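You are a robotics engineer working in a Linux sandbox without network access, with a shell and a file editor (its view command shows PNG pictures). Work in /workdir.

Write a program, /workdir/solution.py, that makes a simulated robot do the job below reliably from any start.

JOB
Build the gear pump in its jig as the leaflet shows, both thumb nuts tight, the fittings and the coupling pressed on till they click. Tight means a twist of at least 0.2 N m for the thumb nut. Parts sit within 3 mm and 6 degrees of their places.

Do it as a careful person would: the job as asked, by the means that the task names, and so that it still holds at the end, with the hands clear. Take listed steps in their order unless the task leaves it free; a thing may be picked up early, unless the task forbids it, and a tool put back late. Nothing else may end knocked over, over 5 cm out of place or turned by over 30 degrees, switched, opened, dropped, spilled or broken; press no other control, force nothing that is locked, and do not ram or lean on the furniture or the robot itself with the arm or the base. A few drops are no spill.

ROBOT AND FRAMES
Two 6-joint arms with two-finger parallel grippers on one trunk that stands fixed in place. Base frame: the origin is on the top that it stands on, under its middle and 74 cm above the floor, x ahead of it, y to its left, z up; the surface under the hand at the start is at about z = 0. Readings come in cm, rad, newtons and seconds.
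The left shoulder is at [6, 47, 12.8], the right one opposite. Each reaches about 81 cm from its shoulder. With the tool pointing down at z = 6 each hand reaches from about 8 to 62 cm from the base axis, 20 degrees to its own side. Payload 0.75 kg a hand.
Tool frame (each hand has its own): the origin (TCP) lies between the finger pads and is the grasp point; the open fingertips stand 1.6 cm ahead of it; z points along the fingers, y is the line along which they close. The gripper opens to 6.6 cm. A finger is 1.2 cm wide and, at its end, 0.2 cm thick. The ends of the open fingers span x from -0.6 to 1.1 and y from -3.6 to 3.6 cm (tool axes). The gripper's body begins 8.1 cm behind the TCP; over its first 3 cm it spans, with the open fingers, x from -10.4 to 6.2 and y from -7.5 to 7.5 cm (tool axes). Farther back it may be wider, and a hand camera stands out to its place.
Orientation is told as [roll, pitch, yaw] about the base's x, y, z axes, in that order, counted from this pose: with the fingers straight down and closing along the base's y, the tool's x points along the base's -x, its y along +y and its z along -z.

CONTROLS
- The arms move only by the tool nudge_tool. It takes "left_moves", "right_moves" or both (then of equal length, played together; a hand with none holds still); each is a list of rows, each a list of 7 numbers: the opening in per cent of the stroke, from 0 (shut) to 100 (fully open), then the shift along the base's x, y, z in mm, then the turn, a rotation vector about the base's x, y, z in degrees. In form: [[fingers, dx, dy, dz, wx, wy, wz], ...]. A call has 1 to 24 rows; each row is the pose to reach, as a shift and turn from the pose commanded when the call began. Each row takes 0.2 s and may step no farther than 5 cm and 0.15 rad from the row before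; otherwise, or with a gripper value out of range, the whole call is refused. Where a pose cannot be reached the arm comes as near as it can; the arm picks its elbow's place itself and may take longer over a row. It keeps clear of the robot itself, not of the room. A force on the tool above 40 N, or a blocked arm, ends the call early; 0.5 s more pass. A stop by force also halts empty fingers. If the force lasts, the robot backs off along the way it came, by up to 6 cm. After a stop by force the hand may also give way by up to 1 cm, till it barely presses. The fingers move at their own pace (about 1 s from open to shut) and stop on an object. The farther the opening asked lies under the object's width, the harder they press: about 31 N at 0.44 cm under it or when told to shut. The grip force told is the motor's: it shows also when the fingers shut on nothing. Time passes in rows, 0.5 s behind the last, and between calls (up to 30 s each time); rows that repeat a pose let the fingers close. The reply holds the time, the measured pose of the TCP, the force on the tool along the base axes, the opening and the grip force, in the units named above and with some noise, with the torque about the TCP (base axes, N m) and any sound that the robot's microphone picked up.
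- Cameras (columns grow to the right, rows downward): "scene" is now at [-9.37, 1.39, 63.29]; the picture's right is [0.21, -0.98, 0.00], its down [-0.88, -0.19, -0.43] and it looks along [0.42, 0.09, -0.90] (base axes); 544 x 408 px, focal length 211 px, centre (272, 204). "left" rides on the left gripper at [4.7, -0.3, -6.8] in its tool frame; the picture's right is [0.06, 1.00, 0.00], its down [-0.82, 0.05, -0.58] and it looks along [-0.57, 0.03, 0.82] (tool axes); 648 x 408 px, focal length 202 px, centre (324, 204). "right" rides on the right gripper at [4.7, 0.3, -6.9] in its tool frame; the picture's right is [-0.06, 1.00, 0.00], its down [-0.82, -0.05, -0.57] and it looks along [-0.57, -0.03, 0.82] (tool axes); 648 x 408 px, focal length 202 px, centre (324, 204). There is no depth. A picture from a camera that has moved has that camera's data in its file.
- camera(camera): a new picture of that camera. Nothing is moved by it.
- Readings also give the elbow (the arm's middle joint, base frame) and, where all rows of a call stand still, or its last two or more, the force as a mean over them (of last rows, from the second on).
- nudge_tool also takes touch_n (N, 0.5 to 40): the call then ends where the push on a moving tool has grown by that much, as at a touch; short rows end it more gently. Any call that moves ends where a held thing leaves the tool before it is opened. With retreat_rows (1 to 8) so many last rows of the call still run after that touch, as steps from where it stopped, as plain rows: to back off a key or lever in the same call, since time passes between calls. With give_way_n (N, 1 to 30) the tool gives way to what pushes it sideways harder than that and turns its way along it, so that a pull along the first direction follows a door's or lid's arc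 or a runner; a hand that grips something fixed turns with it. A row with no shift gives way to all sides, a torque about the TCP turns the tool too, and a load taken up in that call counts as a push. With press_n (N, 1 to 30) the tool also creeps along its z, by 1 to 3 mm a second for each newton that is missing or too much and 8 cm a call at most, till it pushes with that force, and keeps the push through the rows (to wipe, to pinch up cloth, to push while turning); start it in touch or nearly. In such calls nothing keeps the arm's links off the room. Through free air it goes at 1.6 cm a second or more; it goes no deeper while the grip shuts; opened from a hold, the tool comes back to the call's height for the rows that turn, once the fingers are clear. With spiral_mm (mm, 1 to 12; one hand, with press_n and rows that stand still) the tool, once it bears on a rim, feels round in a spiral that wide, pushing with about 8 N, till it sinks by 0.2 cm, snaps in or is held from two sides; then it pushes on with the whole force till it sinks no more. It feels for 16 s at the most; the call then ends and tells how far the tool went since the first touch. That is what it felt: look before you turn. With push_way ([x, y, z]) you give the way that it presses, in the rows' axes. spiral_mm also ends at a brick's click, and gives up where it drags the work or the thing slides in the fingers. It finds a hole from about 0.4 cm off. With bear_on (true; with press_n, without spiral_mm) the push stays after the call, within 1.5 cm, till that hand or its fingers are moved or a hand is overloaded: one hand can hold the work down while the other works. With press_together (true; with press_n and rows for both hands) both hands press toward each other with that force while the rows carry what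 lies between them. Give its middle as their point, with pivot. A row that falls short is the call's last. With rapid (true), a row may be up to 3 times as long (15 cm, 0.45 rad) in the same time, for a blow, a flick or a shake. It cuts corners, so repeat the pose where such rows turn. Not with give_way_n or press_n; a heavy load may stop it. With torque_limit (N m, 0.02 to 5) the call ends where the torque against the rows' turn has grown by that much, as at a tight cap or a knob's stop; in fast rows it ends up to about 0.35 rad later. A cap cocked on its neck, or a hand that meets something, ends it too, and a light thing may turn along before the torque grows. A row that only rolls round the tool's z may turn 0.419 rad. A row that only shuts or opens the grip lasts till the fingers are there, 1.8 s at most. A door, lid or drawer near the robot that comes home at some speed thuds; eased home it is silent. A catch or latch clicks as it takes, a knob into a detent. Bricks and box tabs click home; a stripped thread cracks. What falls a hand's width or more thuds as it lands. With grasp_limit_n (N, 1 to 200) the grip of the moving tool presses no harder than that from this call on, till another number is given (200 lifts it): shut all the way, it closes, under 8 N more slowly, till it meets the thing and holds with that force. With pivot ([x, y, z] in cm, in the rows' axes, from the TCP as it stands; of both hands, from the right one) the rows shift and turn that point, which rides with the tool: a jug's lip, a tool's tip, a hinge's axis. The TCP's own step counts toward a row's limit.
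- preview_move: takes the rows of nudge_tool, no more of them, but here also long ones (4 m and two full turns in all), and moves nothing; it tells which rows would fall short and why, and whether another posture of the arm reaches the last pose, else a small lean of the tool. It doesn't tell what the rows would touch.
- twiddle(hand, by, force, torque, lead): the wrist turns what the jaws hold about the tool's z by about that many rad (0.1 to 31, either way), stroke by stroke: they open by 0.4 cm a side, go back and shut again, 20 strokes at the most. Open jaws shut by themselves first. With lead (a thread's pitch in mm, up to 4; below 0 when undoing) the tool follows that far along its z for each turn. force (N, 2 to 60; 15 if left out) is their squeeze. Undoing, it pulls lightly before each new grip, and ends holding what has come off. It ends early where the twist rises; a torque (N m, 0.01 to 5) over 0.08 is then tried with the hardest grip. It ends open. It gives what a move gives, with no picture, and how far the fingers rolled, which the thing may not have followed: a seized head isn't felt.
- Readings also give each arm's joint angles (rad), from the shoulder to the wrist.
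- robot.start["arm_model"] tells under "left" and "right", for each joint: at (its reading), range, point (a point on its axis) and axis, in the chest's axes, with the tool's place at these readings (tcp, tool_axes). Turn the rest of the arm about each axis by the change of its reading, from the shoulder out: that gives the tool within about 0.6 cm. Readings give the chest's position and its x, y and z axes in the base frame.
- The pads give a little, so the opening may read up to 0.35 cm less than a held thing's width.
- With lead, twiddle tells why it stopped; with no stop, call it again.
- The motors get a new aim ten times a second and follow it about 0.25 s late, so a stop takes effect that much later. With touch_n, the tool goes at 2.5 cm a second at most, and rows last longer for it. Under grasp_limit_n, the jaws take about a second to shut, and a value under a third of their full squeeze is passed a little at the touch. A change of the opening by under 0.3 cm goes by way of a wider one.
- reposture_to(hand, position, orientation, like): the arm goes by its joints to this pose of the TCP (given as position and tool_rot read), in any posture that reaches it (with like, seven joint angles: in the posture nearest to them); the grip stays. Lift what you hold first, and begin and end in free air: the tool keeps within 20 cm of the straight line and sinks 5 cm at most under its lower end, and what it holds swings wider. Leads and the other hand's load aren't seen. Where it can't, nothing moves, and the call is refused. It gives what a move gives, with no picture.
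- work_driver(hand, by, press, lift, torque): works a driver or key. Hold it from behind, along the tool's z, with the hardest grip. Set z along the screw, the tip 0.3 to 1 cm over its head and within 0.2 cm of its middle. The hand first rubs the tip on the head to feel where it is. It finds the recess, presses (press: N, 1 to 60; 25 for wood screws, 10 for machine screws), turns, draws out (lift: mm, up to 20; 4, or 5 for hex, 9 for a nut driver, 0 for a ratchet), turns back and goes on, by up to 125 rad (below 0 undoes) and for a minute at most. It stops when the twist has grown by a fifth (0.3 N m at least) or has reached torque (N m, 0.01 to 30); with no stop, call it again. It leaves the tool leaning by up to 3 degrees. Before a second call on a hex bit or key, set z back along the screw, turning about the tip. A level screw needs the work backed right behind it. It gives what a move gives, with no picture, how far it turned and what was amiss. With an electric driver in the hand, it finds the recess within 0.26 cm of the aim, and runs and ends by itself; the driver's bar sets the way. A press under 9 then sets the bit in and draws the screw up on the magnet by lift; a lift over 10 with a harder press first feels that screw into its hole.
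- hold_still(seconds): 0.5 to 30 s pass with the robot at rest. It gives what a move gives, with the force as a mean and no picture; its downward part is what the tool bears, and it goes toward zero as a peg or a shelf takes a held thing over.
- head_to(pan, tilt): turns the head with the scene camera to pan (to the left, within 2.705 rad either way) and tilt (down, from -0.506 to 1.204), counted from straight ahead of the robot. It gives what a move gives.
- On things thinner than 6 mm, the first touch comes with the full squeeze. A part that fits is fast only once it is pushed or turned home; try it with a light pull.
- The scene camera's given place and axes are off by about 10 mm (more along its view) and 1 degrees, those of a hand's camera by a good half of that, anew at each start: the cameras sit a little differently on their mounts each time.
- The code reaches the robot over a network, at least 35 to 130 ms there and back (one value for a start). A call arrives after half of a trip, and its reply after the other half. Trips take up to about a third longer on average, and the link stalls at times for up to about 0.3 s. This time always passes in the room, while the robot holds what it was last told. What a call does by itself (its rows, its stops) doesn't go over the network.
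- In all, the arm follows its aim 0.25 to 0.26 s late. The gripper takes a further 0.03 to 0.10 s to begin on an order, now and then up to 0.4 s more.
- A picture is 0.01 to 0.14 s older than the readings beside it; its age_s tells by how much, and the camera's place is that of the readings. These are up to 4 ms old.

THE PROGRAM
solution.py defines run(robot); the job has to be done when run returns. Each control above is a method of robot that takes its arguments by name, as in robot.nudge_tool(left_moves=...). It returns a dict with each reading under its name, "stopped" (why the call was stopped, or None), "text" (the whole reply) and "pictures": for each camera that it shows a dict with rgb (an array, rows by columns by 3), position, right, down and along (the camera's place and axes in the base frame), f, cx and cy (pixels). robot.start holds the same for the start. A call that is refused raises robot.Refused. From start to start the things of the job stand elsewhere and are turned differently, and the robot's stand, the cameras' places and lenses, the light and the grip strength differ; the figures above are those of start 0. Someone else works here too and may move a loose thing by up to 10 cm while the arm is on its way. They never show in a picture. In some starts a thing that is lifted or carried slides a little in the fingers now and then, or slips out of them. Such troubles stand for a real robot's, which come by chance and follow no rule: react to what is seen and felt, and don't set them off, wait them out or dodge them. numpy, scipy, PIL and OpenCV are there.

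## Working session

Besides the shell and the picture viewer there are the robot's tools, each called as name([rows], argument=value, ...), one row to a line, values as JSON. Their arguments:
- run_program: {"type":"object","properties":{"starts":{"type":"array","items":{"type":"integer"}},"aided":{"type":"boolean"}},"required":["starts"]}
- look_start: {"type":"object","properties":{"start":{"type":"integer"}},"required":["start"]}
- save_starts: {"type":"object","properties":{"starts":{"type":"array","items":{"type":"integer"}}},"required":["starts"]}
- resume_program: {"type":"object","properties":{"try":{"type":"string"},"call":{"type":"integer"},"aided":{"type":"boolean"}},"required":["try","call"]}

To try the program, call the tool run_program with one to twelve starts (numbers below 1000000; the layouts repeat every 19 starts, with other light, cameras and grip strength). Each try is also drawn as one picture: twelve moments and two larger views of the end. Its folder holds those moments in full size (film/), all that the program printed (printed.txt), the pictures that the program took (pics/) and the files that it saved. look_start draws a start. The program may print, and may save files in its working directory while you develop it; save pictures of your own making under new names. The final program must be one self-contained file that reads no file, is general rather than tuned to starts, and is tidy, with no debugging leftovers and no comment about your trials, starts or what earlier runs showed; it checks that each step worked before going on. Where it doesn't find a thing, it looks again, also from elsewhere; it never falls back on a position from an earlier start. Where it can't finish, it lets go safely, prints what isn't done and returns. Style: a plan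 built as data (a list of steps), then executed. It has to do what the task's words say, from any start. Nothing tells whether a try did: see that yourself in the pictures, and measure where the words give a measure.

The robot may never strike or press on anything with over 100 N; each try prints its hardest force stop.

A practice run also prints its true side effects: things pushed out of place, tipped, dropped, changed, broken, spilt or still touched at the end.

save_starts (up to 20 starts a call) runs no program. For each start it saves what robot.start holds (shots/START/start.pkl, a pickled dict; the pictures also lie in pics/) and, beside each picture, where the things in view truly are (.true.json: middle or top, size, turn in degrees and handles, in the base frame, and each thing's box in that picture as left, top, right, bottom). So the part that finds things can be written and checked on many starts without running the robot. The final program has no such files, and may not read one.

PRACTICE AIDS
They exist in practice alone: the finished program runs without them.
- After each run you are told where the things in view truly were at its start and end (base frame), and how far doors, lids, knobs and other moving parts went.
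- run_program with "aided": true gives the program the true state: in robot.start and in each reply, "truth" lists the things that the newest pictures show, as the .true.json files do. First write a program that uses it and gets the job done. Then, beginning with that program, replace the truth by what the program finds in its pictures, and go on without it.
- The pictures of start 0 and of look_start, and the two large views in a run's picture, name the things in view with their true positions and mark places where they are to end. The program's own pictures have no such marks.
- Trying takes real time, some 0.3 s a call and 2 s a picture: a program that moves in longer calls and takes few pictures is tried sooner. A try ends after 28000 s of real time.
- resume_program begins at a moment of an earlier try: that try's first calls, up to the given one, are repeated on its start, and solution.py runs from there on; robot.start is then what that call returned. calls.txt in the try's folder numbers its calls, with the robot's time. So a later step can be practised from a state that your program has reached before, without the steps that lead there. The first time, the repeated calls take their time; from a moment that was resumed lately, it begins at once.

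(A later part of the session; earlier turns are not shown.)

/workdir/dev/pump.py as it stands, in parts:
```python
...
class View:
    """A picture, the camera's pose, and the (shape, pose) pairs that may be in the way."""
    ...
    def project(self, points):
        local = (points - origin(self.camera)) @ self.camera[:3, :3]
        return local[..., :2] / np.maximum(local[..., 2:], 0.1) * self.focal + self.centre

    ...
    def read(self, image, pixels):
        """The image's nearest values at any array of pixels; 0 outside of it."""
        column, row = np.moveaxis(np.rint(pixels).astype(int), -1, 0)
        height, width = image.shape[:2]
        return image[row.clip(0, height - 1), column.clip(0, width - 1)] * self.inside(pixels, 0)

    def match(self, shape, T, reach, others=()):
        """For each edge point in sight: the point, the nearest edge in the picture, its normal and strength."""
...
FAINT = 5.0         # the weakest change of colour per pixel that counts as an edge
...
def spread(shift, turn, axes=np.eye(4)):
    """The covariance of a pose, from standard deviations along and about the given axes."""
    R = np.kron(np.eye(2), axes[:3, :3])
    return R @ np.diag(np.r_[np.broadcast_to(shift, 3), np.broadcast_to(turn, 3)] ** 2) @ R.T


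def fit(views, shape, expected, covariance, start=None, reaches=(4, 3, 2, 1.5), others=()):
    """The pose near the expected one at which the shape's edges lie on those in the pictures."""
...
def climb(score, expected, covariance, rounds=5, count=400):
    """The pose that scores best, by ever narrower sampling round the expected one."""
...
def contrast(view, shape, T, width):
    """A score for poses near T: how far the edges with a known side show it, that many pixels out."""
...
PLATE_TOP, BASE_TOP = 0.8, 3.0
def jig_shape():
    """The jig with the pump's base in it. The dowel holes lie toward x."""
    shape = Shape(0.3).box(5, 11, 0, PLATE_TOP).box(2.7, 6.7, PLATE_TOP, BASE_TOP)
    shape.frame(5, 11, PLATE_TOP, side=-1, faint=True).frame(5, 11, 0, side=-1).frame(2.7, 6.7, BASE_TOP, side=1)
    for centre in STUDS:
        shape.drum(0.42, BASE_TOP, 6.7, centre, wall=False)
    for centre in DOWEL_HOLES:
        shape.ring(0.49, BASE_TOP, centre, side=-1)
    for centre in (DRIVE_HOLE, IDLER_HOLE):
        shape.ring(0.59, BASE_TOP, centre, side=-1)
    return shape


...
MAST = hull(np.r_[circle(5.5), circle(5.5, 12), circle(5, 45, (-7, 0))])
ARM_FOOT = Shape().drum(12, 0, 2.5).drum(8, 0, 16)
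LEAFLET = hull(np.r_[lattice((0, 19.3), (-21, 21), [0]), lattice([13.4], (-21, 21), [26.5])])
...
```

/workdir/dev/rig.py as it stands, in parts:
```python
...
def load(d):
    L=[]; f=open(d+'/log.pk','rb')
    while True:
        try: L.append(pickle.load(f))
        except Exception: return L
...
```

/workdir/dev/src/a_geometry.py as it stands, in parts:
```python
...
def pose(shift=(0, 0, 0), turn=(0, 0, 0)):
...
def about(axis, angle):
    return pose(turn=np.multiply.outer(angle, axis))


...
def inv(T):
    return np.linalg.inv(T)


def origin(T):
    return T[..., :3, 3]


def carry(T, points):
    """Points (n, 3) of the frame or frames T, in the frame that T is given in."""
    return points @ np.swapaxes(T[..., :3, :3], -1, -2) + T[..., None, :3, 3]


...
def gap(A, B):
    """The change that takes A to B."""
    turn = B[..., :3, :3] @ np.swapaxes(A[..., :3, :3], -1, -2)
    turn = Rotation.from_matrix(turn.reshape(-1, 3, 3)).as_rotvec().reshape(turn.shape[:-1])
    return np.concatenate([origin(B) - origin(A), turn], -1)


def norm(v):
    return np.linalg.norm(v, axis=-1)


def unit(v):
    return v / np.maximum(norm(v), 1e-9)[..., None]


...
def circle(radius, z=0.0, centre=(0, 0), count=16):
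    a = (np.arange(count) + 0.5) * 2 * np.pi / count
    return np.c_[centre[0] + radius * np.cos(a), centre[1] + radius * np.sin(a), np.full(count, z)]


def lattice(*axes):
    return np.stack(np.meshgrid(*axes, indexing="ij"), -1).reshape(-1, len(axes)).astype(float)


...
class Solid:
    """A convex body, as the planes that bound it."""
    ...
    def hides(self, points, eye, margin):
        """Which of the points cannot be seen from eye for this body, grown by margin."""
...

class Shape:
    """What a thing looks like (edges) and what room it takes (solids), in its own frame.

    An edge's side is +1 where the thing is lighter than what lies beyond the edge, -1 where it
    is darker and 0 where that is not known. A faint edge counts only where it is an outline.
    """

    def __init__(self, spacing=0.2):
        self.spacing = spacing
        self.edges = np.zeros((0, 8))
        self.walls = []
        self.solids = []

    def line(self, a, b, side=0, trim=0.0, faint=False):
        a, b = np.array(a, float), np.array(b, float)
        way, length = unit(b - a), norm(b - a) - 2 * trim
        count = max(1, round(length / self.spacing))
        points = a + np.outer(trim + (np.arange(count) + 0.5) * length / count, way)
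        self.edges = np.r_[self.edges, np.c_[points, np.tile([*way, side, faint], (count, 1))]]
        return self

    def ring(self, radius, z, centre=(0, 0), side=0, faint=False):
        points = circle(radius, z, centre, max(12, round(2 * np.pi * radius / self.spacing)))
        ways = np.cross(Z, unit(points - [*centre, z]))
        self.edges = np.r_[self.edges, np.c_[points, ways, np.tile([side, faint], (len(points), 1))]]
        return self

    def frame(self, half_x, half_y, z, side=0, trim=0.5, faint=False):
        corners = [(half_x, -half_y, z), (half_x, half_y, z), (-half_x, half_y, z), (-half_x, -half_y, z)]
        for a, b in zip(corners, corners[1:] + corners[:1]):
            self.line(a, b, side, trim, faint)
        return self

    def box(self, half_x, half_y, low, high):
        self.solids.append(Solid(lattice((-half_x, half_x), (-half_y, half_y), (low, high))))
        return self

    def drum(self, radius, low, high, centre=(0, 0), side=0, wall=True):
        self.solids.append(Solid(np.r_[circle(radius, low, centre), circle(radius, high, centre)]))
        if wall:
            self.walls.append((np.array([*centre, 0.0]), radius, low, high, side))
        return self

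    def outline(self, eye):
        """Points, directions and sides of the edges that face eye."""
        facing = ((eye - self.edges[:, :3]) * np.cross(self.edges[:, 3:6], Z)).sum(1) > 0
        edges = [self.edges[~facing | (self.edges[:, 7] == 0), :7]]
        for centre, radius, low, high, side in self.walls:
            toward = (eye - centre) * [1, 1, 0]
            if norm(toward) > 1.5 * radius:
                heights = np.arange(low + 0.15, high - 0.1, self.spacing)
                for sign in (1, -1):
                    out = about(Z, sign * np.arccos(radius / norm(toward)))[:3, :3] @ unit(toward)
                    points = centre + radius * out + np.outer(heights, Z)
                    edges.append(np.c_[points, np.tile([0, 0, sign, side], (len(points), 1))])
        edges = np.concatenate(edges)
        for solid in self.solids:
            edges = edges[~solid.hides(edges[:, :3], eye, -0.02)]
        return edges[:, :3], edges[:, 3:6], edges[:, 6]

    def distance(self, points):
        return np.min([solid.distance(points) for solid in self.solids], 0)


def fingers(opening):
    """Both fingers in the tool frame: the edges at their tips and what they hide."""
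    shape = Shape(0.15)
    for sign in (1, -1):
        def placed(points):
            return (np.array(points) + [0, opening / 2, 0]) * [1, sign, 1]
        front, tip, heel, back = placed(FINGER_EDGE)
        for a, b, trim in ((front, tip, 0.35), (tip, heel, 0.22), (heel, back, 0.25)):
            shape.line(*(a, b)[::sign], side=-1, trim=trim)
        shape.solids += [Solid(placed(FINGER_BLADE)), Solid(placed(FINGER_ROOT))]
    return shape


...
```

```bash
cd /workdir && cat dev/rig.py dev/collect.py dev/build.py solution.py; cat tmp/lst.py
```

```text
"""Logging proxy for development."""
import pickle,time,sys,os,numpy as np
class Proxy:
    def __init__(s,robot):
        s._r=robot; s.start=robot.start; s.Refused=robot.Refused; s.truth={}; s.n=0; s.f=open('log.pk','wb'); s.tag=''
        s._note(robot.start); pickle.dump(('start',{},robot.start,''),s.f)
    def _note(s,r):
        if r.get('truth'): s.now=r['truth']
    def __getattr__(s,name):
        fn=getattr(s._r,name)
        def call(**kw):
            s.n+=1
            r=fn(**kw); s._note(r); s.last=r
            pickle.dump((name,kw,r,s.tag),s.f); s.f.flush()
            return r
        return call
def load(d):
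    L=[]; f=open(d+'/log.pk','rb')
    while True:
        try: L.append(pickle.load(f))
        except Exception: return L
LOG=None
def say(*a):
    global LOG
    if LOG is None: LOG=open('dbg.txt','w')
    print(*a,file=LOG,flush=True)
np.set_printoptions(precision=2,suppress=True,linewidth=200)
def start_no():
    return int(os.path.basename(os.getcwd()).split('start')[1])
def all_truth(n):
    import json; th={}
    for c in ['scene','right','left']:
        for t in json.load(open(f'/workdir/shots/{n%19}/pics/000_{c}.true.json'))['things']: th[(t['name'],round(t['centre'][0]),round(t['centre'][1]))]=t
    return th
import sys; sys.path.insert(0,'/workdir/dev')
import pump, rig, pickle, time
from pump import *
from rig import say
def run(robot):
    robot=rig.Proxy(robot); b=Bench(robot); truth={}
    def note():
        for t in robot.now: truth[(t['name'],round(t['centre'][0]),round(t['centre'][1]))]=t
    def get(n): return [t for k,t in truth.items() if k[0]==n]
    note(); b.jig=pose((*get('pump base')[0]['centre'][:2],0))
    for a in b.arms: b.park(a)
    robot.head_to(pan=0.0,tilt=1.1); robot.tag='scene'; robot.camera(camera='scene'); note()
    t=get('pump leaflet')[0]; b.furniture.append((LEAFLET,pose((*t['centre'][:2],0),Z*np.radians(t['yaw']+90))@pose((-9.65,0,0))))
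    for t in get('pump carton'): b.furniture.append((CARTON,pose((*t['centre'][:2],0),Z*np.radians(t['yaw']+90))))
    true_jig=b.jig.copy(); b.jig=moved(b.jig,[0.8,-0.9,0,0,0,0.03])
    f0=pump.fit
    def fit2(*a,**k):
        r=f0(*a,**k); say('  fit',gap(a[2],r.pose)*[10,10,10,57,57,57],'support %.2f'%r.support,r.count); return r
    pump.fit=fit2
    for a in b.arms:
        robot.tag='mount'; say(a.side,a.find_mount([a.lens,robot.camera(camera=a.side)['pictures'][a.side]]))
        robot.tag='calib'; t0=time.process_time(); b.calibrate(a,9); b.park(a)
        say('cpu',time.process_time()-t0,'errors',a.errors[:6]*1000,a.errors[6:]*np.tile([10,10,10,1000,1000,1000],2),'jig',gap(true_jig,b.jig))
    for a in b.arms: say('errors',a.errors[:6]*1000,a.errors[6:]*np.tile([10,10,10,1000,1000,1000],2)); say(np.array(a.offsets)*[10,10,10,1000,1000,1000])
    shift=b.jig@inv(true_jig)
    for k,t in truth.items():
        if 'leaflet' in k[0] or 'carton' in k[0] or 'base' in k[0]: continue
        b.furniture.append((Shape().box(t['size'][0]/2,t['size'][1]/2,0,t['foot_top_z'][1]),shift@pose((*t['centre'][:2],0),Z*np.radians(t['yaw']))))
    views=[]; seen=set()
    for a in b.arms:
        for k,t in sorted(truth.items(),key=lambda x:x[0][2]):
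            if any(w in k[0] for w in('leaflet','carton','base','block','rest')) or k[0] in seen: continue
            p=carry(shift,np.array([[*t['centre'][:2],t['foot_top_z'][1]]]))[0]
            if (p[1]>0)!=(a.side=='left'): continue
            seen.add(k[0])
            yaws=np.arange(24)*np.pi/12; pts=hand_points(6.6); last=None
            for tag,lean,off in (('high',0,(-3,0,-9)),('low',0,(0,0,-3.2)),('side',-0.55,(0.5,0,-4.5))):
                T=pose(p)@about(Z,yaws)@DOWN@about(Y,lean)@pose(off); q=a.joints_for(T)
                ok=(a.room(q)>0)&(clearance(T,pts,b.obstacles())>1.0)&(carry(T,pts)[...,2].min(1)>2)
                if not ok.any(): continue
                i=np.argmin(np.abs(q-a.joints).max(1)+100*~ok)
                robot.tag=f'{k[0]}|{tag}'
                if tag=='high' or last is None: b.travel(a,q[i])
                else:
                    b.travel(a,a.joints_for(pose(Z*2)@T[i])); a.line(T[i]); n=robot.n; m0=gap(a.tool,T[i]); m=a.settle(T[i],(0,0,3))
                    say(robot.tag,'first',m0*[10,10,10,57,57,57],'then',m*[10,10,10,57,57,57],robot.n-n)
                v=a.look(); last=1
                views.append(dict(name=k[0],tag=tag,side=a.side,pic=robot.last['pictures'][a.side],camera=v.camera,tool=a.tool,truth=robot.now,p=p,t=t,shift=shift))
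        b.park(a)
    pickle.dump(views,open('views.pkl','wb')); pickle.dump(dict(jig=b.jig,shift=shift,truth=truth,errors=[a.errors for a in b.arms],mounts=[a.mount for a in b.arms]),open('cal.pkl','wb'))
    print('done',robot.n,time.process_time())
import glob
src=''.join(open(f).read() for f in sorted(glob.glob('/workdir/dev/src/*.py')))
open('/workdir/dev/pump.py','w').write(src)
import sys; sys.path.insert(0,'/workdir/dev')
import pump, rig, pickle, time
from pump import *
from rig import say
def run(robot):
    np.set_printoptions(precision=1,suppress=True,linewidth=250,formatter={'float':lambda x:'%5.1f'%x})
    robot=rig.Proxy(robot); b=Bench(robot)
    b.jig=pose((*[t for t in robot.now if t['name']=='pump base'][0]['centre'][:2],0))
    b.park(b.arms[0]); a=b.arms[1]; a.find_mount([a.lens])
    T=pose(origin(b.jig)+[1,0,14])@DOWN; b.travel(a,a.joints_for(T)); 
    v=a.look(); cov=spread(1,0.05); f=fit([v],JIG,b.jig,cov,climb(contrast(v,JIG,b.jig,6),b.jig,cov,count=1500),(6,4,3,2,1.5)); jig=f.pose
    def play(Q):
        P=a.chain(np.array([a.aim,*Q])); r=a.send(gap(P[0],P[1:])); a.aim=Q[-1]; return np.array(r['right_joint angles'])[[0,1,3,4,5,6]]
    d=np.array([1,1,1,1,-1,1])*1e-3
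    for name,det in (('plain',None),('shoulder',np.array([0,-0.014,0,0,0,0])),('all',-FRICTION*np.sign(d))):
        play([a.aim-25*d,a.aim-50*d]); play([a.aim+25*d,a.aim+50*d]); out=[]; q0=a.aim
        for k in range(24):
            q=q0+k*d; out.append(play([q] if det is None else [q+det,q]))
        say(name); say(((np.array(out)-out[0])*1000).T); play([q0])
    out=[]; q0=a.aim; play([q0-25*d,q0-50*d]); play([q0-25*d,q0])
    for k in range(24):
        q=q0+k*d*0.7; play([q+[0,-0.014,0,0,0,0],q]); told=a.told; j=a.reply['right_joint angles']; v=a.look(); told2=a.chain(v.joints)
        f=fit([v],JIG,jig,cov); true=jig@inv(f.pose)@a.tool
        a.take(robot.hold_still(seconds=0.5))
        out.append(np.r_[origin(true),origin(told),origin(told2),origin(a.told),np.array(j)[[0,1,3,4,5,6]]*100])
    say('true, tool reading, camera reading, tool again, joints'); say((np.array(out)-out[0])*10)
    print('ok')
import json,glob
for s in range(19):
    th={}
    for c in ['scene','right','left']:
        d=json.load(open(f'shots/{s}/pics/000_{c}.true.json'))
        for t in d['things']:
            th[(t['name'],tuple(t['centre']))]=t
    print('---',s)
    for k,t in sorted(th.items()):
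        print(f"{t['name']:16s}",t['centre'],t['size'],t['yaw'],t['tilt'],t['foot_top_z'], {k:v for k,v in t.items() if k not in('name','centre','size','yaw','tilt','foot_top_z','box')} or '')
```

```bash
cd /workdir && python tmp/lst.py | head -70; cat tmp/t3.py tmp/t4.py
```

```text
--- 0
drive coupling   [36.1, -1.5, 1.5] [2.5, 2.5, 3.0] 149.0 0 [0.0, 3.0] 
drive gear       [36.7, 4.3, 3.1] [3.5, 3.5, 6.2] -93.0 0 [0.0, 6.2] 
fitting block    [16.0, -18.5, 0.9] [14.0, 4.6, 1.8] -90.0 0 [0.0, 1.8] 
flanged bush     [35.5, -23.6, 1.0] [2.2, 2.2, 2.0] 72.0 0 [0.0, 2.0] 
gear housing     [23.9, 28.2, 0.8] [13.4, 5.4, 1.5] -60.0 0 [0.0, 1.5] 
idler axle       [21.0, 7.7, 1.4] [1.0, 1.0, 3.8] -87.0 54 [-0.2, 3.1] 
idler gear       [2.2, -13.2, 0.7] [3.5, 3.5, 1.4] -126.0 0 [0.0, 1.4] 
inlet fitting    [31.4, -1.4, 2.4] [1.3, 1.3, 3.1] 0.0 0 [0.8, 3.9] 
pump base        [26.5, 4.0, 3.8] [13.4, 5.4, 5.9] -90.0 0 [0.8, 6.7] 
pump carton      [55.5, -41.0, 5.5] [20.0, 14.0, 11.0] -95.0 0 [0.0, 11.0] 
pump cover       [39.7, 25.8, 0.6] [13.4, 5.4, 1.2] 114.0 0 [0.0, 1.2] 
pump leaflet     [51.9, -5.9, 13.3] [42.0, 19.3, 26.5] -88.0 0 [0.0, 26.5] 
ribbed rest      [12.2, -4.9, 0.6] [9.0, 3.6, 1.2] -115.0 0 [0.0, 1.2] 
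shaft block      [8.4, 22.1, 0.9] [17.6, 4.6, 1.8] -120.0 0 [0.0, 1.8] 
thumb nut        [11.1, -29.9, 1.2] [2.7, 2.7, 2.4] -27.0 0 [0.0, 2.4] 
thumb nut        [35.5, -8.7, 1.2] [2.7, 2.7, 2.4] -40.0 0 [0.0, 2.4] 
--- 1
dowel            [21.8, 31.3, 2.3] [0.8, 0.8, 3.6] -79.0 0 [0.5, 4.1] 
dowel            [22.6, 27.3, 2.3] [0.8, 0.8, 3.6] -79.0 0 [0.5, 4.1] 
drive coupling   [17.8, -37.6, 1.5] [2.5, 2.5, 3.0] -44.0 0 [0.0, 3.0] 
drive gear       [24.5, 41.2, 3.1] [3.5, 3.5, 6.2] 176.0 0 [0.0, 6.2] 
flanged bush     [30.9, 16.3, 1.0] [2.2, 2.2, 2.0] -149.0 0 [0.0, 2.0] 
gear housing     [3.5, 16.1, 0.8] [13.4, 5.4, 1.5] -135.0 0 [0.0, 1.5] 
idler gear       [44.5, 33.7, 0.7] [3.5, 3.5, 1.4] 118.0 0 [0.0, 1.4] 
inlet fitting    [17.5, 10.9, 1.6] [1.3, 1.3, 3.1] -36.0 0 [0.0, 3.1] 
pump base        [31.5, -1.0, 3.8] [13.4, 5.4, 5.9] -90.0 0 [0.8, 6.7] 
pump cover       [38.4, 19.7, 0.6] [13.4, 5.4, 1.2] -92.0 0 [0.0, 1.2] 
ribbed rest      [20.7, -2.0, 0.6] [9.0, 3.6, 1.2] -84.0 0 [0.0, 1.2] 
shaft block      [23.0, 24.8, 0.9] [17.6, 4.6, 1.8] -79.0 0 [0.0, 1.8] 
small washer     [20.4, 0.6, 1.4] [2.0, 2.0, 0.3] -84.0 0 [1.2, 1.5] 
small washer     [20.9, -4.6, 1.4] [2.0, 2.0, 0.3] -84.0 0 [1.2, 1.5] 
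thumb nut        [28.6, -32.9, 1.2] [2.7, 2.7, 2.4] -136.0 0 [0.0, 2.4] 
thumb nut        [42.7, -18.7, 1.2] [2.7, 2.7, 2.4] -67.0 0 [0.0, 2.4] 
--- 2
dowel            [23.5, 20.5, 2.3] [0.8, 0.8, 3.6] -76.0 0 [0.5, 4.1] 
dowel            [24.4, 16.6, 2.3] [0.8, 0.8, 3.6] -76.0 0 [0.5, 4.1] 
drive coupling   [34.4, -44.7, 1.5] [2.5, 2.5, 3.0] 168.0 0 [0.0, 3.0] 
drive gear       [47.5, -16.6, 3.1] [3.5, 3.5, 6.2] 14.0 0 [0.0, 6.2] 
fitting block    [26.0, -28.5, 0.9] [14.0, 4.6, 1.8] -90.0 0 [0.0, 1.8] 
flanged bush     [29.8, -12.6, 1.0] [2.2, 2.2, 2.0] -150.0 0 [0.0, 2.0] 
gear housing     [35.3, 19.4, 0.8] [13.4, 5.4, 1.5] -97.0 0 [0.0, 1.5] 
idler axle       [27.3, 30.3, 1.9] [1.0, 1.0, 3.8] -8.0 0 [0.0, 3.8] 
idler gear       [24.9, 0.9, 0.7] [3.5, 3.5, 1.4] -126.0 0 [0.0, 1.4] 
outlet fitting   [31.9, -40.0, 1.6] [1.3, 1.3, 3.1] 93.0 0 [0.0, 3.1] 
pump base        [36.5, -6.0, 3.8] [13.4, 5.4, 5.9] -90.0 0 [0.8, 6.7] 
pump cover       [45.0, 16.8, 0.6] [13.4, 5.4, 1.2] -101.0 0 [0.0, 1.2] 
small washer     [25.0, -12.6, 1.4] [2.0, 2.0, 0.3] -90.0 0 [1.2, 1.5] 
small washer     [25.0, -7.4, 1.4] [2.0, 2.0, 0.3] -90.0 0 [1.2, 1.5] 
thumb nut        [12.9, -34.7, 1.2] [2.7, 2.7, 2.4] -157.0 0 [0.0, 2.4] 
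thumb nut        [49.5, -5.3, 1.2] [2.7, 2.7, 2.4] -146.0 0 [0.0, 2.4] 
--- 3
drive coupling   [25.9, -22.6, 1.5] [2.5, 2.5, 3.0] 166.0 0 [0.0, 3.0] 
drive gear       [34.8, 4.9, 3.1] [3.5, 3.5, 6.2] -146.0 0 [0.0, 6.2] 
flanged bush     [16.4, -10.7, 1.0] [2.2, 2.2, 2.0] -109.0 0 [0.0, 2.0] 
gear housing     [34.4, 17.9, 0.8] [13.4, 5.4, 1.5] -115.0 0 [0.0, 1.5] 
idler axle       [24.8, 13.8, 1.9] [1.0, 1.0, 3.8] -36.0 0 [0.0, 3.8] 
idler gear       [38.7, -2.1, 0.7] [3.5, 3.5, 1.4] -150.0 0 [0.0, 1.4] 
inlet fitting    [41.7, 3.0, 1.6] [1.3, 1.3, 3.1] 63.0 0 [0.0, 3.1] 
outlet fitting   [9.5, -23.6, 1.6] [1.3, 1.3, 3.1] 39.0 0 [0.0, 3.1] 
pump base        [26.5, -1.0, 3.8] [13.4, 5.4, 5.9] -90.0 0 [0.8, 6.7] 
pump cover       [28.7, 34.3, 0.6] [13.4, 5.4, 1.2] 173.0 0 [0.0, 1.2] 
pump leaflet     [55.4, -9.8, 13.3] [42.0, 19.3, 26.5] -87.0 0 [0.0, 26.5] 
ribbed rest      [12.3, 0.9, 0.6] [9.0, 3.6, 1.2] -116.0 0 [0.0, 1.2] 
small washer     [11.1, -1.4, 1.4] [2.0, 2.0, 0.3] -116.0 0 [1.2, 1.5] 
small washer     [13.4, 3.3, 1.4] [2.0, 2.0, 0.3] -116.0 0 [1.2, 1.5] 
thumb nut        [38.5, -16.0, 1.2] [2.7, 2.7, 2.4] -14.0 0 [0.0, 2.4] 
thumb nut        [41.3, -23.3, 1.2] [2.7, 2.7, 2.4] -137.0 0 [0.0, 2.4] 
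--- 4
drive coupling   [45.1, -12.2, 1.5] [2.5, 2.5, 3.0] -151.0 0 [0.0, 3.0] 
import sys,pickle,time; sys.path.insert(0,'/workdir/dev')
from pump import *
V=pickle.load(open(sys.argv[1]+'/views.pkl','rb')); ims=[]
for d in V:
    if d['tag']=='high' or 'cover' in d['name'] or 'housing' in d['name']: continue
    v=View(d['pic'],d['camera']); c=d['p']-[0,0,d['t']['size'][2]/2]; u=v.project(c[None])[0]
    r=int(max(d['t']['size'])*0.62*v.focal/norm(c-origin(v.camera)))+8
    im=cv2.getRectSubPix(v.rgb[:,:,::-1].copy(),(2*r,2*r),tuple(np.round(u)+.5))
    im=cv2.resize(im[::-1,::-1],(380,380),interpolation=cv2.INTER_CUBIC); cv2.putText(im,d['name']+' '+d['tag'],(5,20),0,0.6,(0,0,255),2); ims.append(im)
while len(ims)%5: ims.append(ims[0]*0)
cv2.imwrite('tmp/a.png',np.vstack([np.hstack(ims[i:i+5]) for i in range(0,len(ims),5)]))
import sys,pickle,time; sys.path.insert(0,'/workdir/dev')
from pump import *
V=pickle.load(open(sys.argv[1]+'/views.pkl','rb')); ims=[]
S=60
for d in V:
    if not('cover' in d['name'] or 'housing' in d['name']) or d['tag']=='side': continue
    v=View(d['pic'],d['camera']); T=pose(d['p'],Z*np.radians(d['t']['yaw']+90))
    g=lattice(np.arange(3.5,-3.5,-1/S),np.arange(7.5,-7.5,-1/S),[0]); u=v.project(carry(T,g)).reshape(7*S,15*S,2).astype(np.float32)
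    im=cv2.remap(v.rgb[:,:,::-1].copy(),u[...,0],u[...,1],cv2.INTER_CUBIC)
    for k in range(-7,8): cv2.line(im,(int((7.5-k)*S),0),(int((7.5-k)*S),12),(0,0,255)); 
    for k in range(-3,4): cv2.line(im,(0,int((3.5-k)*S)),(12,int((3.5-k)*S)),(0,0,255))
    ims.append(im)
cv2.imwrite('tmp/a.png',np.vstack([np.hstack(ims[i:i+2]) for i in range(0,len(ims),2)]))Traceback (most recent call last):
  File "/workdir/tmp/lst.py", line 10, in <module>
    print(f"{t['name']:16s}",t['centre'],t['size'],t['yaw'],t['tilt'],t['foot_top_z'], {k:v for k,v in t.items() if k not in('name','centre','size','yaw','tilt','foot_top_z','box')} or '')
    ~~~~~^^^^^^^^^^^^^^^^^^^^^^^^^^^^^^^^^^^^^^^^^^^^^^^^^^^^^^^^^^^^^^^^^^^^^^^^^^^^^^^^^^^^^^^^^^^^^^^^^^^^^^^^^^^^^^^^^^^^^^^^^^^^^^^^^^^^^^^^^^^^^^^^^^^^^^^^^^^^^^^^^^^^^^^^^^^^^^^^^^^
BrokenPipeError: [Errno 32] Broken pipe
```

View /workdir/start0/pics/000_scene.png

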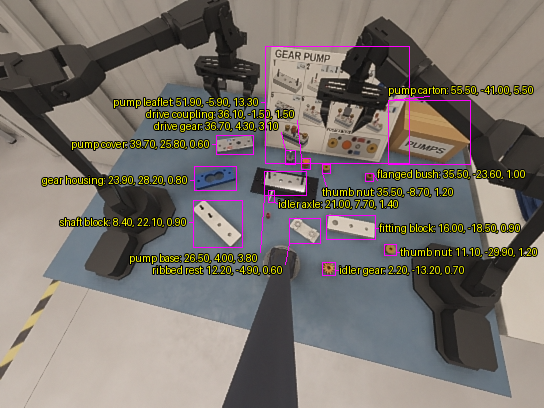

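```bash
cd /workdir && python tmp/t3.py runs/009_start16 && ls runs/009_start1 runs/009_start9 runs/009_start16
```

```text
runs/009_start1:
calls.txt
film
film.png
log.pk
pics
printed.txt
solution.py

runs/009_start16:
cal.pkl
calls.txt
dbg.txt
film
film.png
log.pk
pics
printed.txt
solution.py
views.pkl

runs/009_start9:
calls.txt
film
film.png
log.pk
pics
printed.txt
solution.py
```

View /workdir/tmp/a.png

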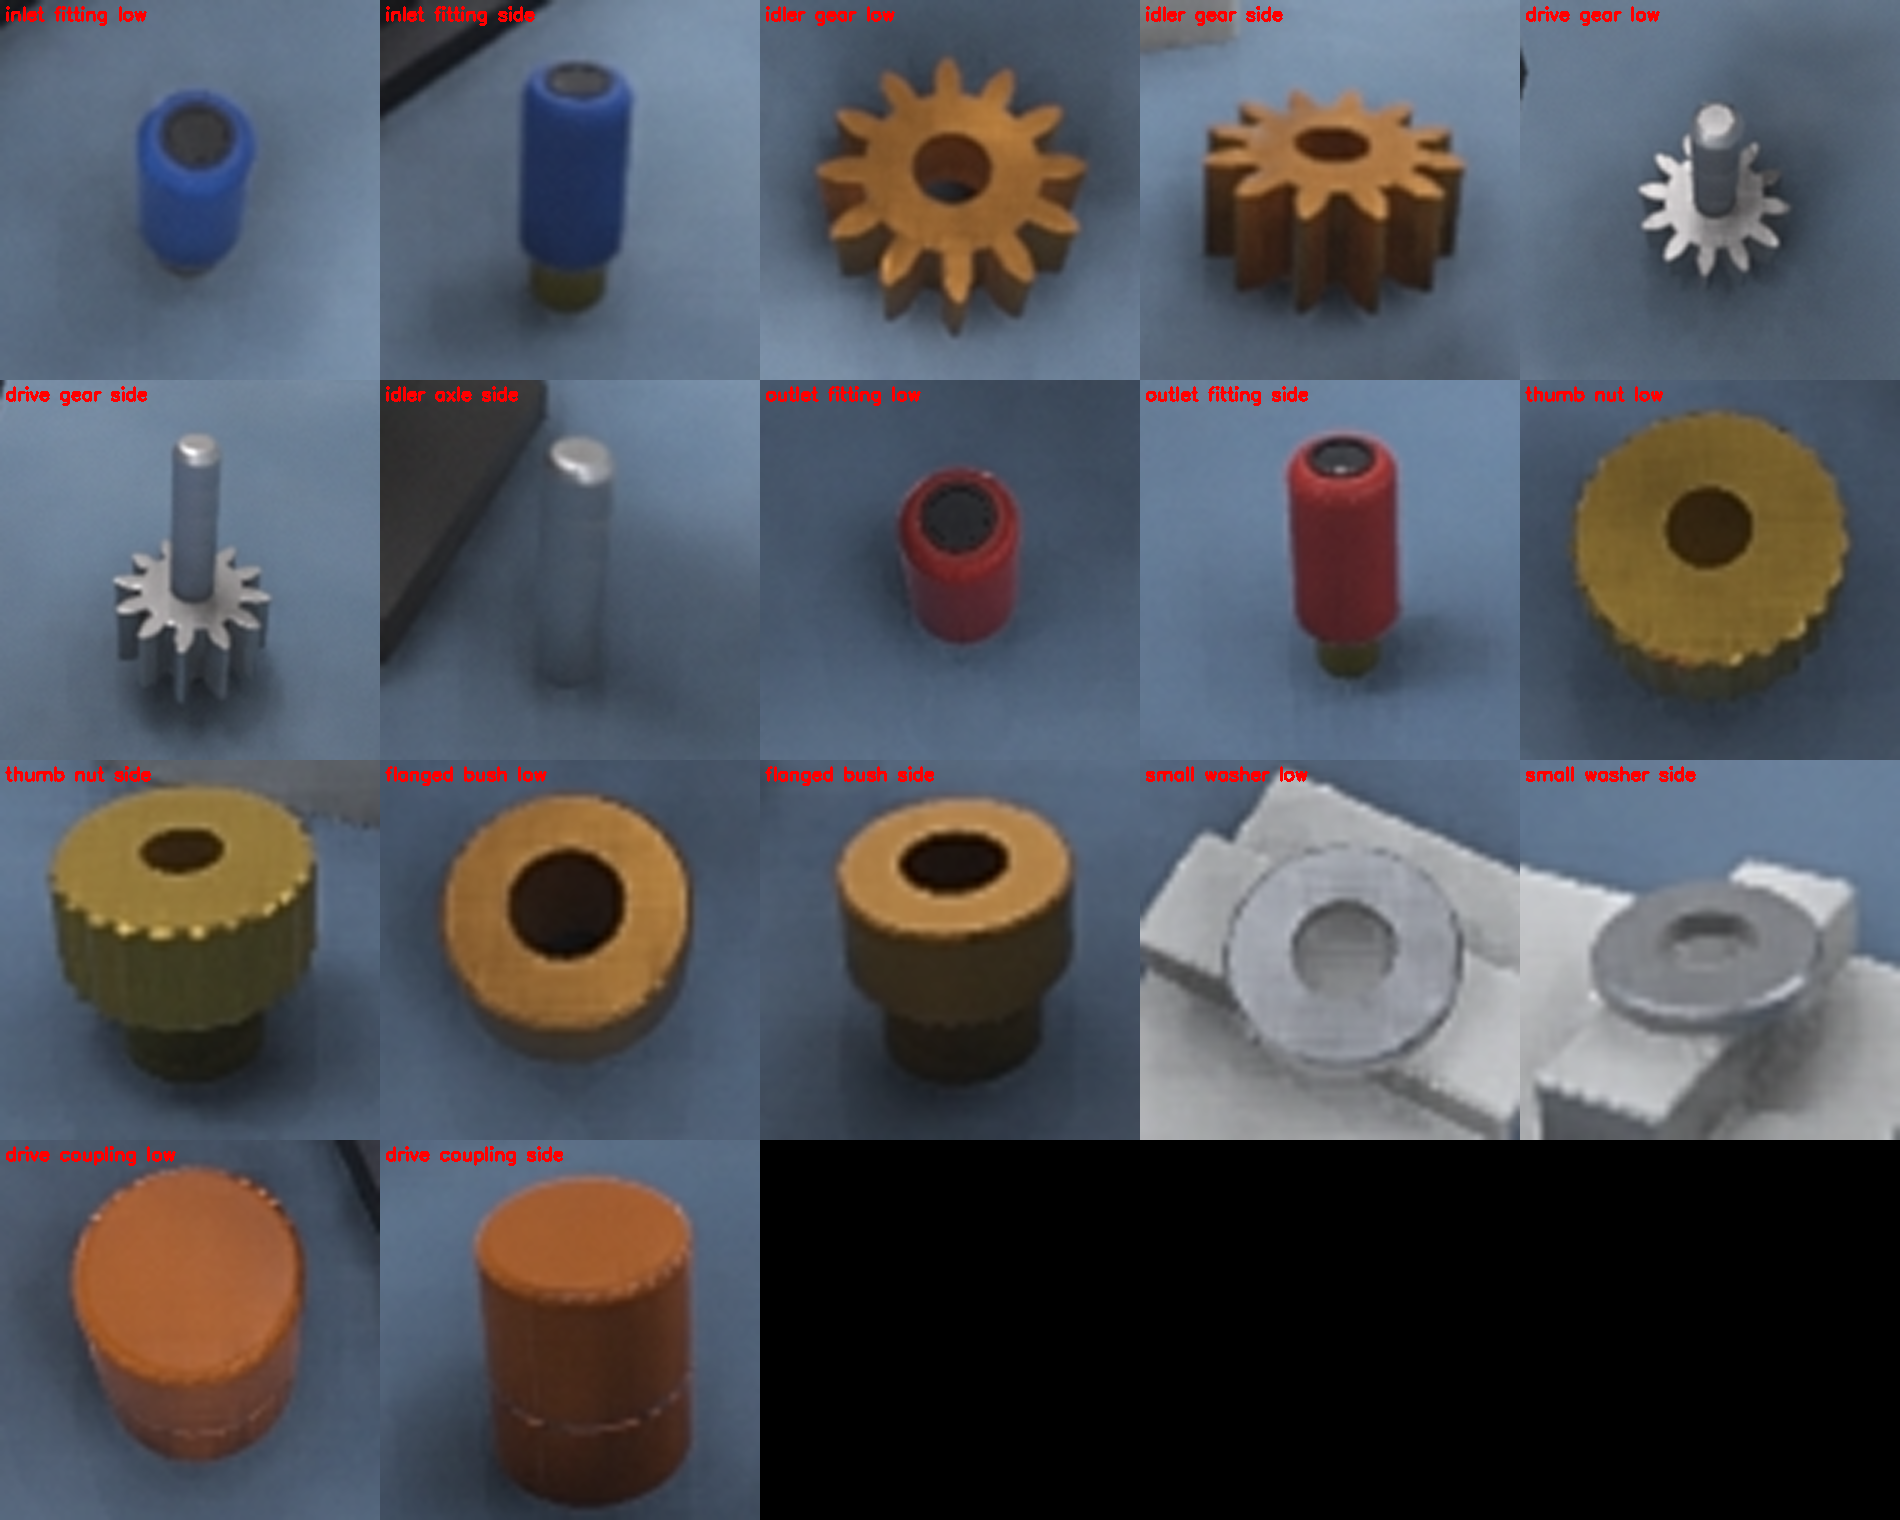

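```bash
cd /workdir && python - <<'E'
import re
s=open('dev/src/a_geometry.py').read()
a=s.index('class Shape:'); b=s.index('def fingers(')
s=s[:a]+'''class Shape:
    """What a thing looks like (edges) and what room it takes (solids), in its own frame.

    An edge's side is +1 where the thing is lighter than what lies beyond the edge, -1 where it
    is darker and 0 where that is not known. Edges run anticlockwise as seen from above. One with
    a rim of +1 (upper) or -1 (lower) counts only where it is an outline; it may be rounded.
    """

    def __init__(self, spacing=0.15):
        self.spacing = spacing
        self.edges = np.zeros((0, 9))
        self.walls = []
        self.solids = []

    def add(self, points, ways, side, rim, rounding):
        ways = np.broadcast_to(ways, points.shape)
        self.edges = np.r_[self.edges, np.c_[points, ways, np.tile([side, rim, rounding], (len(points), 1))]]
        return self

    def line(self, a, b, side=0, trim=0.0, rim=0, rounding=0.0):
        a, b = np.array(a, float), np.array(b, float)
        way, length = unit(b - a), norm(b - a) - 2 * trim
        count = max(1, round(length / self.spacing))
        return self.add(a + np.outer(trim + (np.arange(count) + 0.5) * length / count, way), way, side, rim, rounding)

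    def ring(self, radius, z, centre=(0, 0), side=0, rim=0, rounding=0.0):
        points = circle(radius, z, centre, max(16, round(2 * np.pi * radius / self.spacing)))
        return self.add(points, np.cross(Z, unit(points - [*centre, z])), side, rim, rounding)

    def frame(self, half_x, half_y, z, side=0, rim=0, centre=(0, 0), trim=0.5):
        corners = list(np.array([(1, -1, 0), (1, 1, 0), (-1, 1, 0), (-1, -1, 0)]) * (half_x, half_y, 0) + (*centre, z))
        for a, b in zip(corners, corners[1:] + corners[:1]):
            self.line(a, b, side, trim, rim)
        return self

    def box(self, half_x, half_y, low, high):
        self.solids.append(Solid(lattice((-half_x, half_x), (-half_y, half_y), (low, high))))
        return self

    def post(self, radius, low, high, centre=(0, 0), rounding=0.0):
        levels = [(radius - rounding, low), (radius, low + rounding), (radius, high - rounding), (radius - rounding, high)]
        self.solids.append(Solid(np.concatenate([circle(r, z, centre) for r, z in levels])))
        return self

    def drum(self, radius, low, high, rounding=0.0, side=0, ends=(-1, 1)):
        """A post with its outline."""
        for end in ends:
            z = high - rounding if end > 0 else low + rounding
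            self.ring(radius - rounding, z, side=side, rim=end, rounding=rounding)
        self.walls.append((radius, low + rounding, high - rounding, side))
        return self.post(radius, low, high, rounding=rounding)

    def outline(self, eye):
        """Points, directions and sides of the edges that show from eye."""
        points, ways, sides, rims, roundings = np.split(self.edges, [3, 6, 7, 8], 1)
        sight, out = eye - points, np.cross(ways, Z)
        shown = (rims[:, 0] == 0) | (rims[:, 0] * sight[:, 2] * (sight * out).sum(1) < 0)
        bulge = unit(np.cross(ways, sight))
        bulge *= np.sign((bulge * (out + rims * Z)).sum(1, keepdims=True))
        edges = [np.c_[points + roundings * bulge, ways * np.where(rims * sight[:, 2:] * (eye[2] < 0) != 0, -1, 1), sides][shown]]
        toward = eye * [1, 1, 0]
        for radius, low, high, side in self.walls:
            if norm(toward) > 1.5 * radius:
                heights = np.arange(low + 0.1, high - 0.05, self.spacing)
                for sign in (1, -1):
                    out = about(Z, sign * np.arccos(radius / norm(toward)))[:3, :3] @ unit(toward)
                    edges.append(np.c_[radius * out + np.outer(heights, Z), np.tile([0, 0, sign, side], (len(heights), 1))])
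        edges = np.concatenate(edges)
        for solid in self.solids:
            edges = edges[~solid.hides(edges[:, :3], eye, -0.02)]
        return edges[:, :3], edges[:, 3:6], edges[:, 6]

    def distance(self, points):
        return np.min([solid.distance(points) for solid in self.solids], 0)


'''+s[b:]
open('dev/src/a_geometry.py','w').write(s)
s=open('dev/src/c_parts.py').read()
s=s.replace("side=-1, faint=True","side=-1, rim=1").replace("shape.drum(0.42, BASE_TOP, 6.7, centre, wall=False)","shape.post(0.42, BASE_TOP, 6.7, centre)").replace("Shape().drum(12, 0, 2.5).drum(8, 0, 16)","Shape().post(12, 0, 2.5).post(8, 0, 16)")
open('dev/src/c_parts.py','w').write(s)
E
python dev/build.py
cat > tmp/dims.py <<'E'
import sys,pickle,time; sys.path.insert(0,'/workdir/dev')
from pump import *
from scipy.optimize import least_squares
np.set_printoptions(precision=3,suppress=True,linewidth=200)
V=pickle.load(open('runs/009_start16/views.pkl','rb'))
def teeth(s,z,root,rw,mid,mw,tip,tw):
    fl=np.array([(root,-rw,z),(mid,-mw,z),(tip,-tw,z)])
    out=np.concatenate([carry(about(Z,k*np.pi/6),np.r_[fl,fl[::-1]*[1,-1,1]]) for k in range(12)])
    for k in range(72):
        if k%6!=2: s.line(out[k],out[(k+1)%72],side=1)
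    return s
M={
'inlet fitting':(lambda p:Shape().drum(p[0],p[1],3.1,p[2]).drum(p[3],0,p[1]+.1,0.05,ends=[-1]).ring(p[4],3.1),[.65,.9,.15,.45,.42]),
'outlet fitting':(lambda p:Shape().drum(p[0],p[1],3.1,p[2]).drum(p[3],0,p[1]+.1,0.05,ends=[-1]).ring(p[4],3.1),[.65,.9,.15,.35,.42]),
'idler gear':(lambda p:teeth(Shape().post(1.75,0,1.4).ring(p[0],1.4,side=-1),1.4,p[1],p[2],1.45,p[3],1.75,p[4]),[.53,1.17,.17,.185,.06]),
'drive gear':(lambda p:teeth(Shape().post(1.75,p[0]-1.4,p[0]).drum(.5,p[0]-.1,6.2,p[5],ends=[1]),p[0],p[1],p[2],1.45,p[3],1.75,p[4]),[2.6,1.17,.17,.185,.06,.15]),
'idler axle':(lambda p:Shape().drum(p[0],0,3.8,p[1]),[.5,.15]),
'thumb nut':(lambda p:Shape().drum(p[0],p[1],2.4,.05).drum(p[2],0,p[1]+.1,.05,ends=[-1]).ring(p[3],2.4,side=-1).ring(p[4],2.4,side=1),[1.33,1,.8,.41,1.3]),
'flanged bush':(lambda p:Shape().drum(p[0],p[1],2,.05).drum(p[2],0,p[1]+.1,.05,ends=[-1]).ring(p[3],2,side=-1).ring(p[4],2,side=1),[1.1,1,.8,.53,1.07]),
'small washer':(lambda p:Shape().drum(p[0],0,.3,.05).ring(p[1],.3),[1,.45]),
'drive coupling':(lambda p:Shape().drum(p[0],0,3,p[1]),[1.25,.1]),
}
ims=[]
for name,(mk,p0) in M.items():
    ds=[d for d in V if d['name']==name and (d['tag']!='high' or 'axle' in name)]
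    views=[View(d['pic'],d['camera'],[(fingers(6.6),d['tool'])]) for d in ds]
    t=ds[0]['t']; T0=pose(ds[0]['p']-[0,0,t['size'][2]],Z*np.radians(t['yaw'])); p=np.array(p0,float); p0=p.copy()
    cov=spread(.12,(.005,.005,.2 if 'gear' in name else .001))
    Ts=[fit([v],mk(p),T0,cov,None if 'gear' not in name else climb(contrast(v,mk(p),T0,2),T0,cov)).pose for v in views]
    def cost(p):
        c=0
        for v,T in zip(views,Ts):
            s=mk(p); f=fit([v],s,T0,cov,T,(2,1.5)); pts,px,n,st=v.match(s,f.pose,2)
            m=((px-v.project(carry(f.pose,pts)))*n).sum(1); w=np.minimum(st/20,1)*(st>FAINT); g=gap(T0,f.pose)
            c+=(w*np.log1p((m/.5)**2)).sum()/w.sum()+0.005*g@inv(cov)@g
        return c
    for step in (.04,.02,.01):
      for rep in range(2):
        for i in range(len(p)):
            c=[cost(p+step*k*np.eye(len(p))[i]) for k in(-1,0,1)]; p[i]+=step*(np.argmin(c)-1)
    print(name,p0,'->',p)
    for v,T,d in zip(views,Ts,ds):
        s=mk(p); f=fit([v],s,T0,cov,T); print('   ',d['tag'],gap(T0,f.pose)*[10,10,10,57,57,57],round(f.support,2),f.count)
        c=d['p']-[0,0,d['t']['size'][2]/2]; u=np.round(v.project(c[None])[0]); r=int(max(d['t']['size'])*0.62*v.focal/norm(c-origin(v.camera)))+8
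        im=cv2.resize(cv2.getRectSubPix(v.rgb[:,:,::-1].copy(),(2*r,2*r),tuple(u+.5)),(380,380),interpolation=cv2.INTER_CUBIC)
        pts,px,n,st=v.match(s,f.pose,2)
        for q in v.project(carry(f.pose,pts)): cv2.circle(im,tuple(np.round(((q-u-.5+r)*190/r-.5)).astype(int)),1,(0,255,0),-1)
        ims.append(im[::-1,::-1])
while len(ims)%5: ims.append(ims[0]*0)
cv2.imwrite('tmp/a.png',np.vstack([np.hstack(ims[i:i+5]) for i in range(0,len(ims),5)]))
E
time python tmp/dims.py
```

```text
inlet fitting [0.65 0.9  0.15 0.45 0.42] -> [0.65 0.8  0.17 0.49 0.42]
    low [ 0.156  0.315 -0.388  0.009 -0.029  0.   ] 0.95 73
    side [ 0.28  -0.208 -0.043 -0.006 -0.044 -0.   ] 0.94 81
outlet fitting [0.65 0.9  0.15 0.35 0.42] -> [0.65 0.77 0.2  0.39 0.42]
    low [ 0.005 -1.385  0.126  0.09   0.099  0.   ] 0.98 65
    side [ 1.095 -0.941  0.858  0.053 -0.004  0.   ] 0.96 75
idler gear [0.53  1.17  0.17  0.185 0.06 ] -> [0.52  1.14  0.17  0.175 0.05 ]
    low [ 0.111  0.302 -0.183  0.027 -0.015  0.236] 1.0 142
    side [ 0.63  -0.095  0.038 -0.055 -0.083  0.132] 0.75 142
drive gear [2.6   1.17  0.17  0.185 0.06  0.15 ] -> [2.5   1.13  0.17  0.185 0.04  0.13 ]
    low [-0.068  0.993 -0.717 -0.015  0.048  0.062] 0.93 158
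    side [ 0.448  1.198  0.426  0.031 -0.111  0.079] 0.99 159
idler axle [0.5  0.15] -> [0.5  0.19]
    high [ 1.104 -1.004 -0.233 -0.001 -0.    -0.   ] 0.58 60
    side [ 0.083  0.079  0.292 -0.024 -0.036  0.   ] 0.57 60
thumb nut [1.33 1.   0.8  0.41 1.3 ] -> [1.35 1.02 0.78 0.45 1.34]
    low [ 0.047  0.065 -0.813  0.083 -0.012 -0.   ] 0.81 145
    side [-0.387  0.379  0.656  0.061 -0.094 -0.   ] 0.8 162
flanged bush [1.1  1.   0.8  0.53 1.07] -> [1.1  0.98 0.81 0.52 1.07]
    low [-0.179 -0.949 -0.887  0.029  0.022  0.   ] 0.92 130
    side [ 0.436 -1.954 -0.636  0.074 -0.03  -0.   ] 0.98 143
small washer [1.   0.45] -> [1.03 0.46]
    low [-0.689 -0.952 -1.614 -0.005  0.007 -0.   ] 0.76 62
    side [ 0.906  0.907 -1.146 -0.026  0.123  0.   ] 0.87 62
drive coupling [1.25 0.1 ] -> [1.23 0.08]
    low [-0.533 -1.061  0.246  0.03   0.013 -0.   ] 0.98 84
    side [-0.481 -1.712 -0.754  0.026 -0.02  -0.   ] 1.0 84
real	0m28.463s
user	0m28.018s
sys	0m0.389s
```

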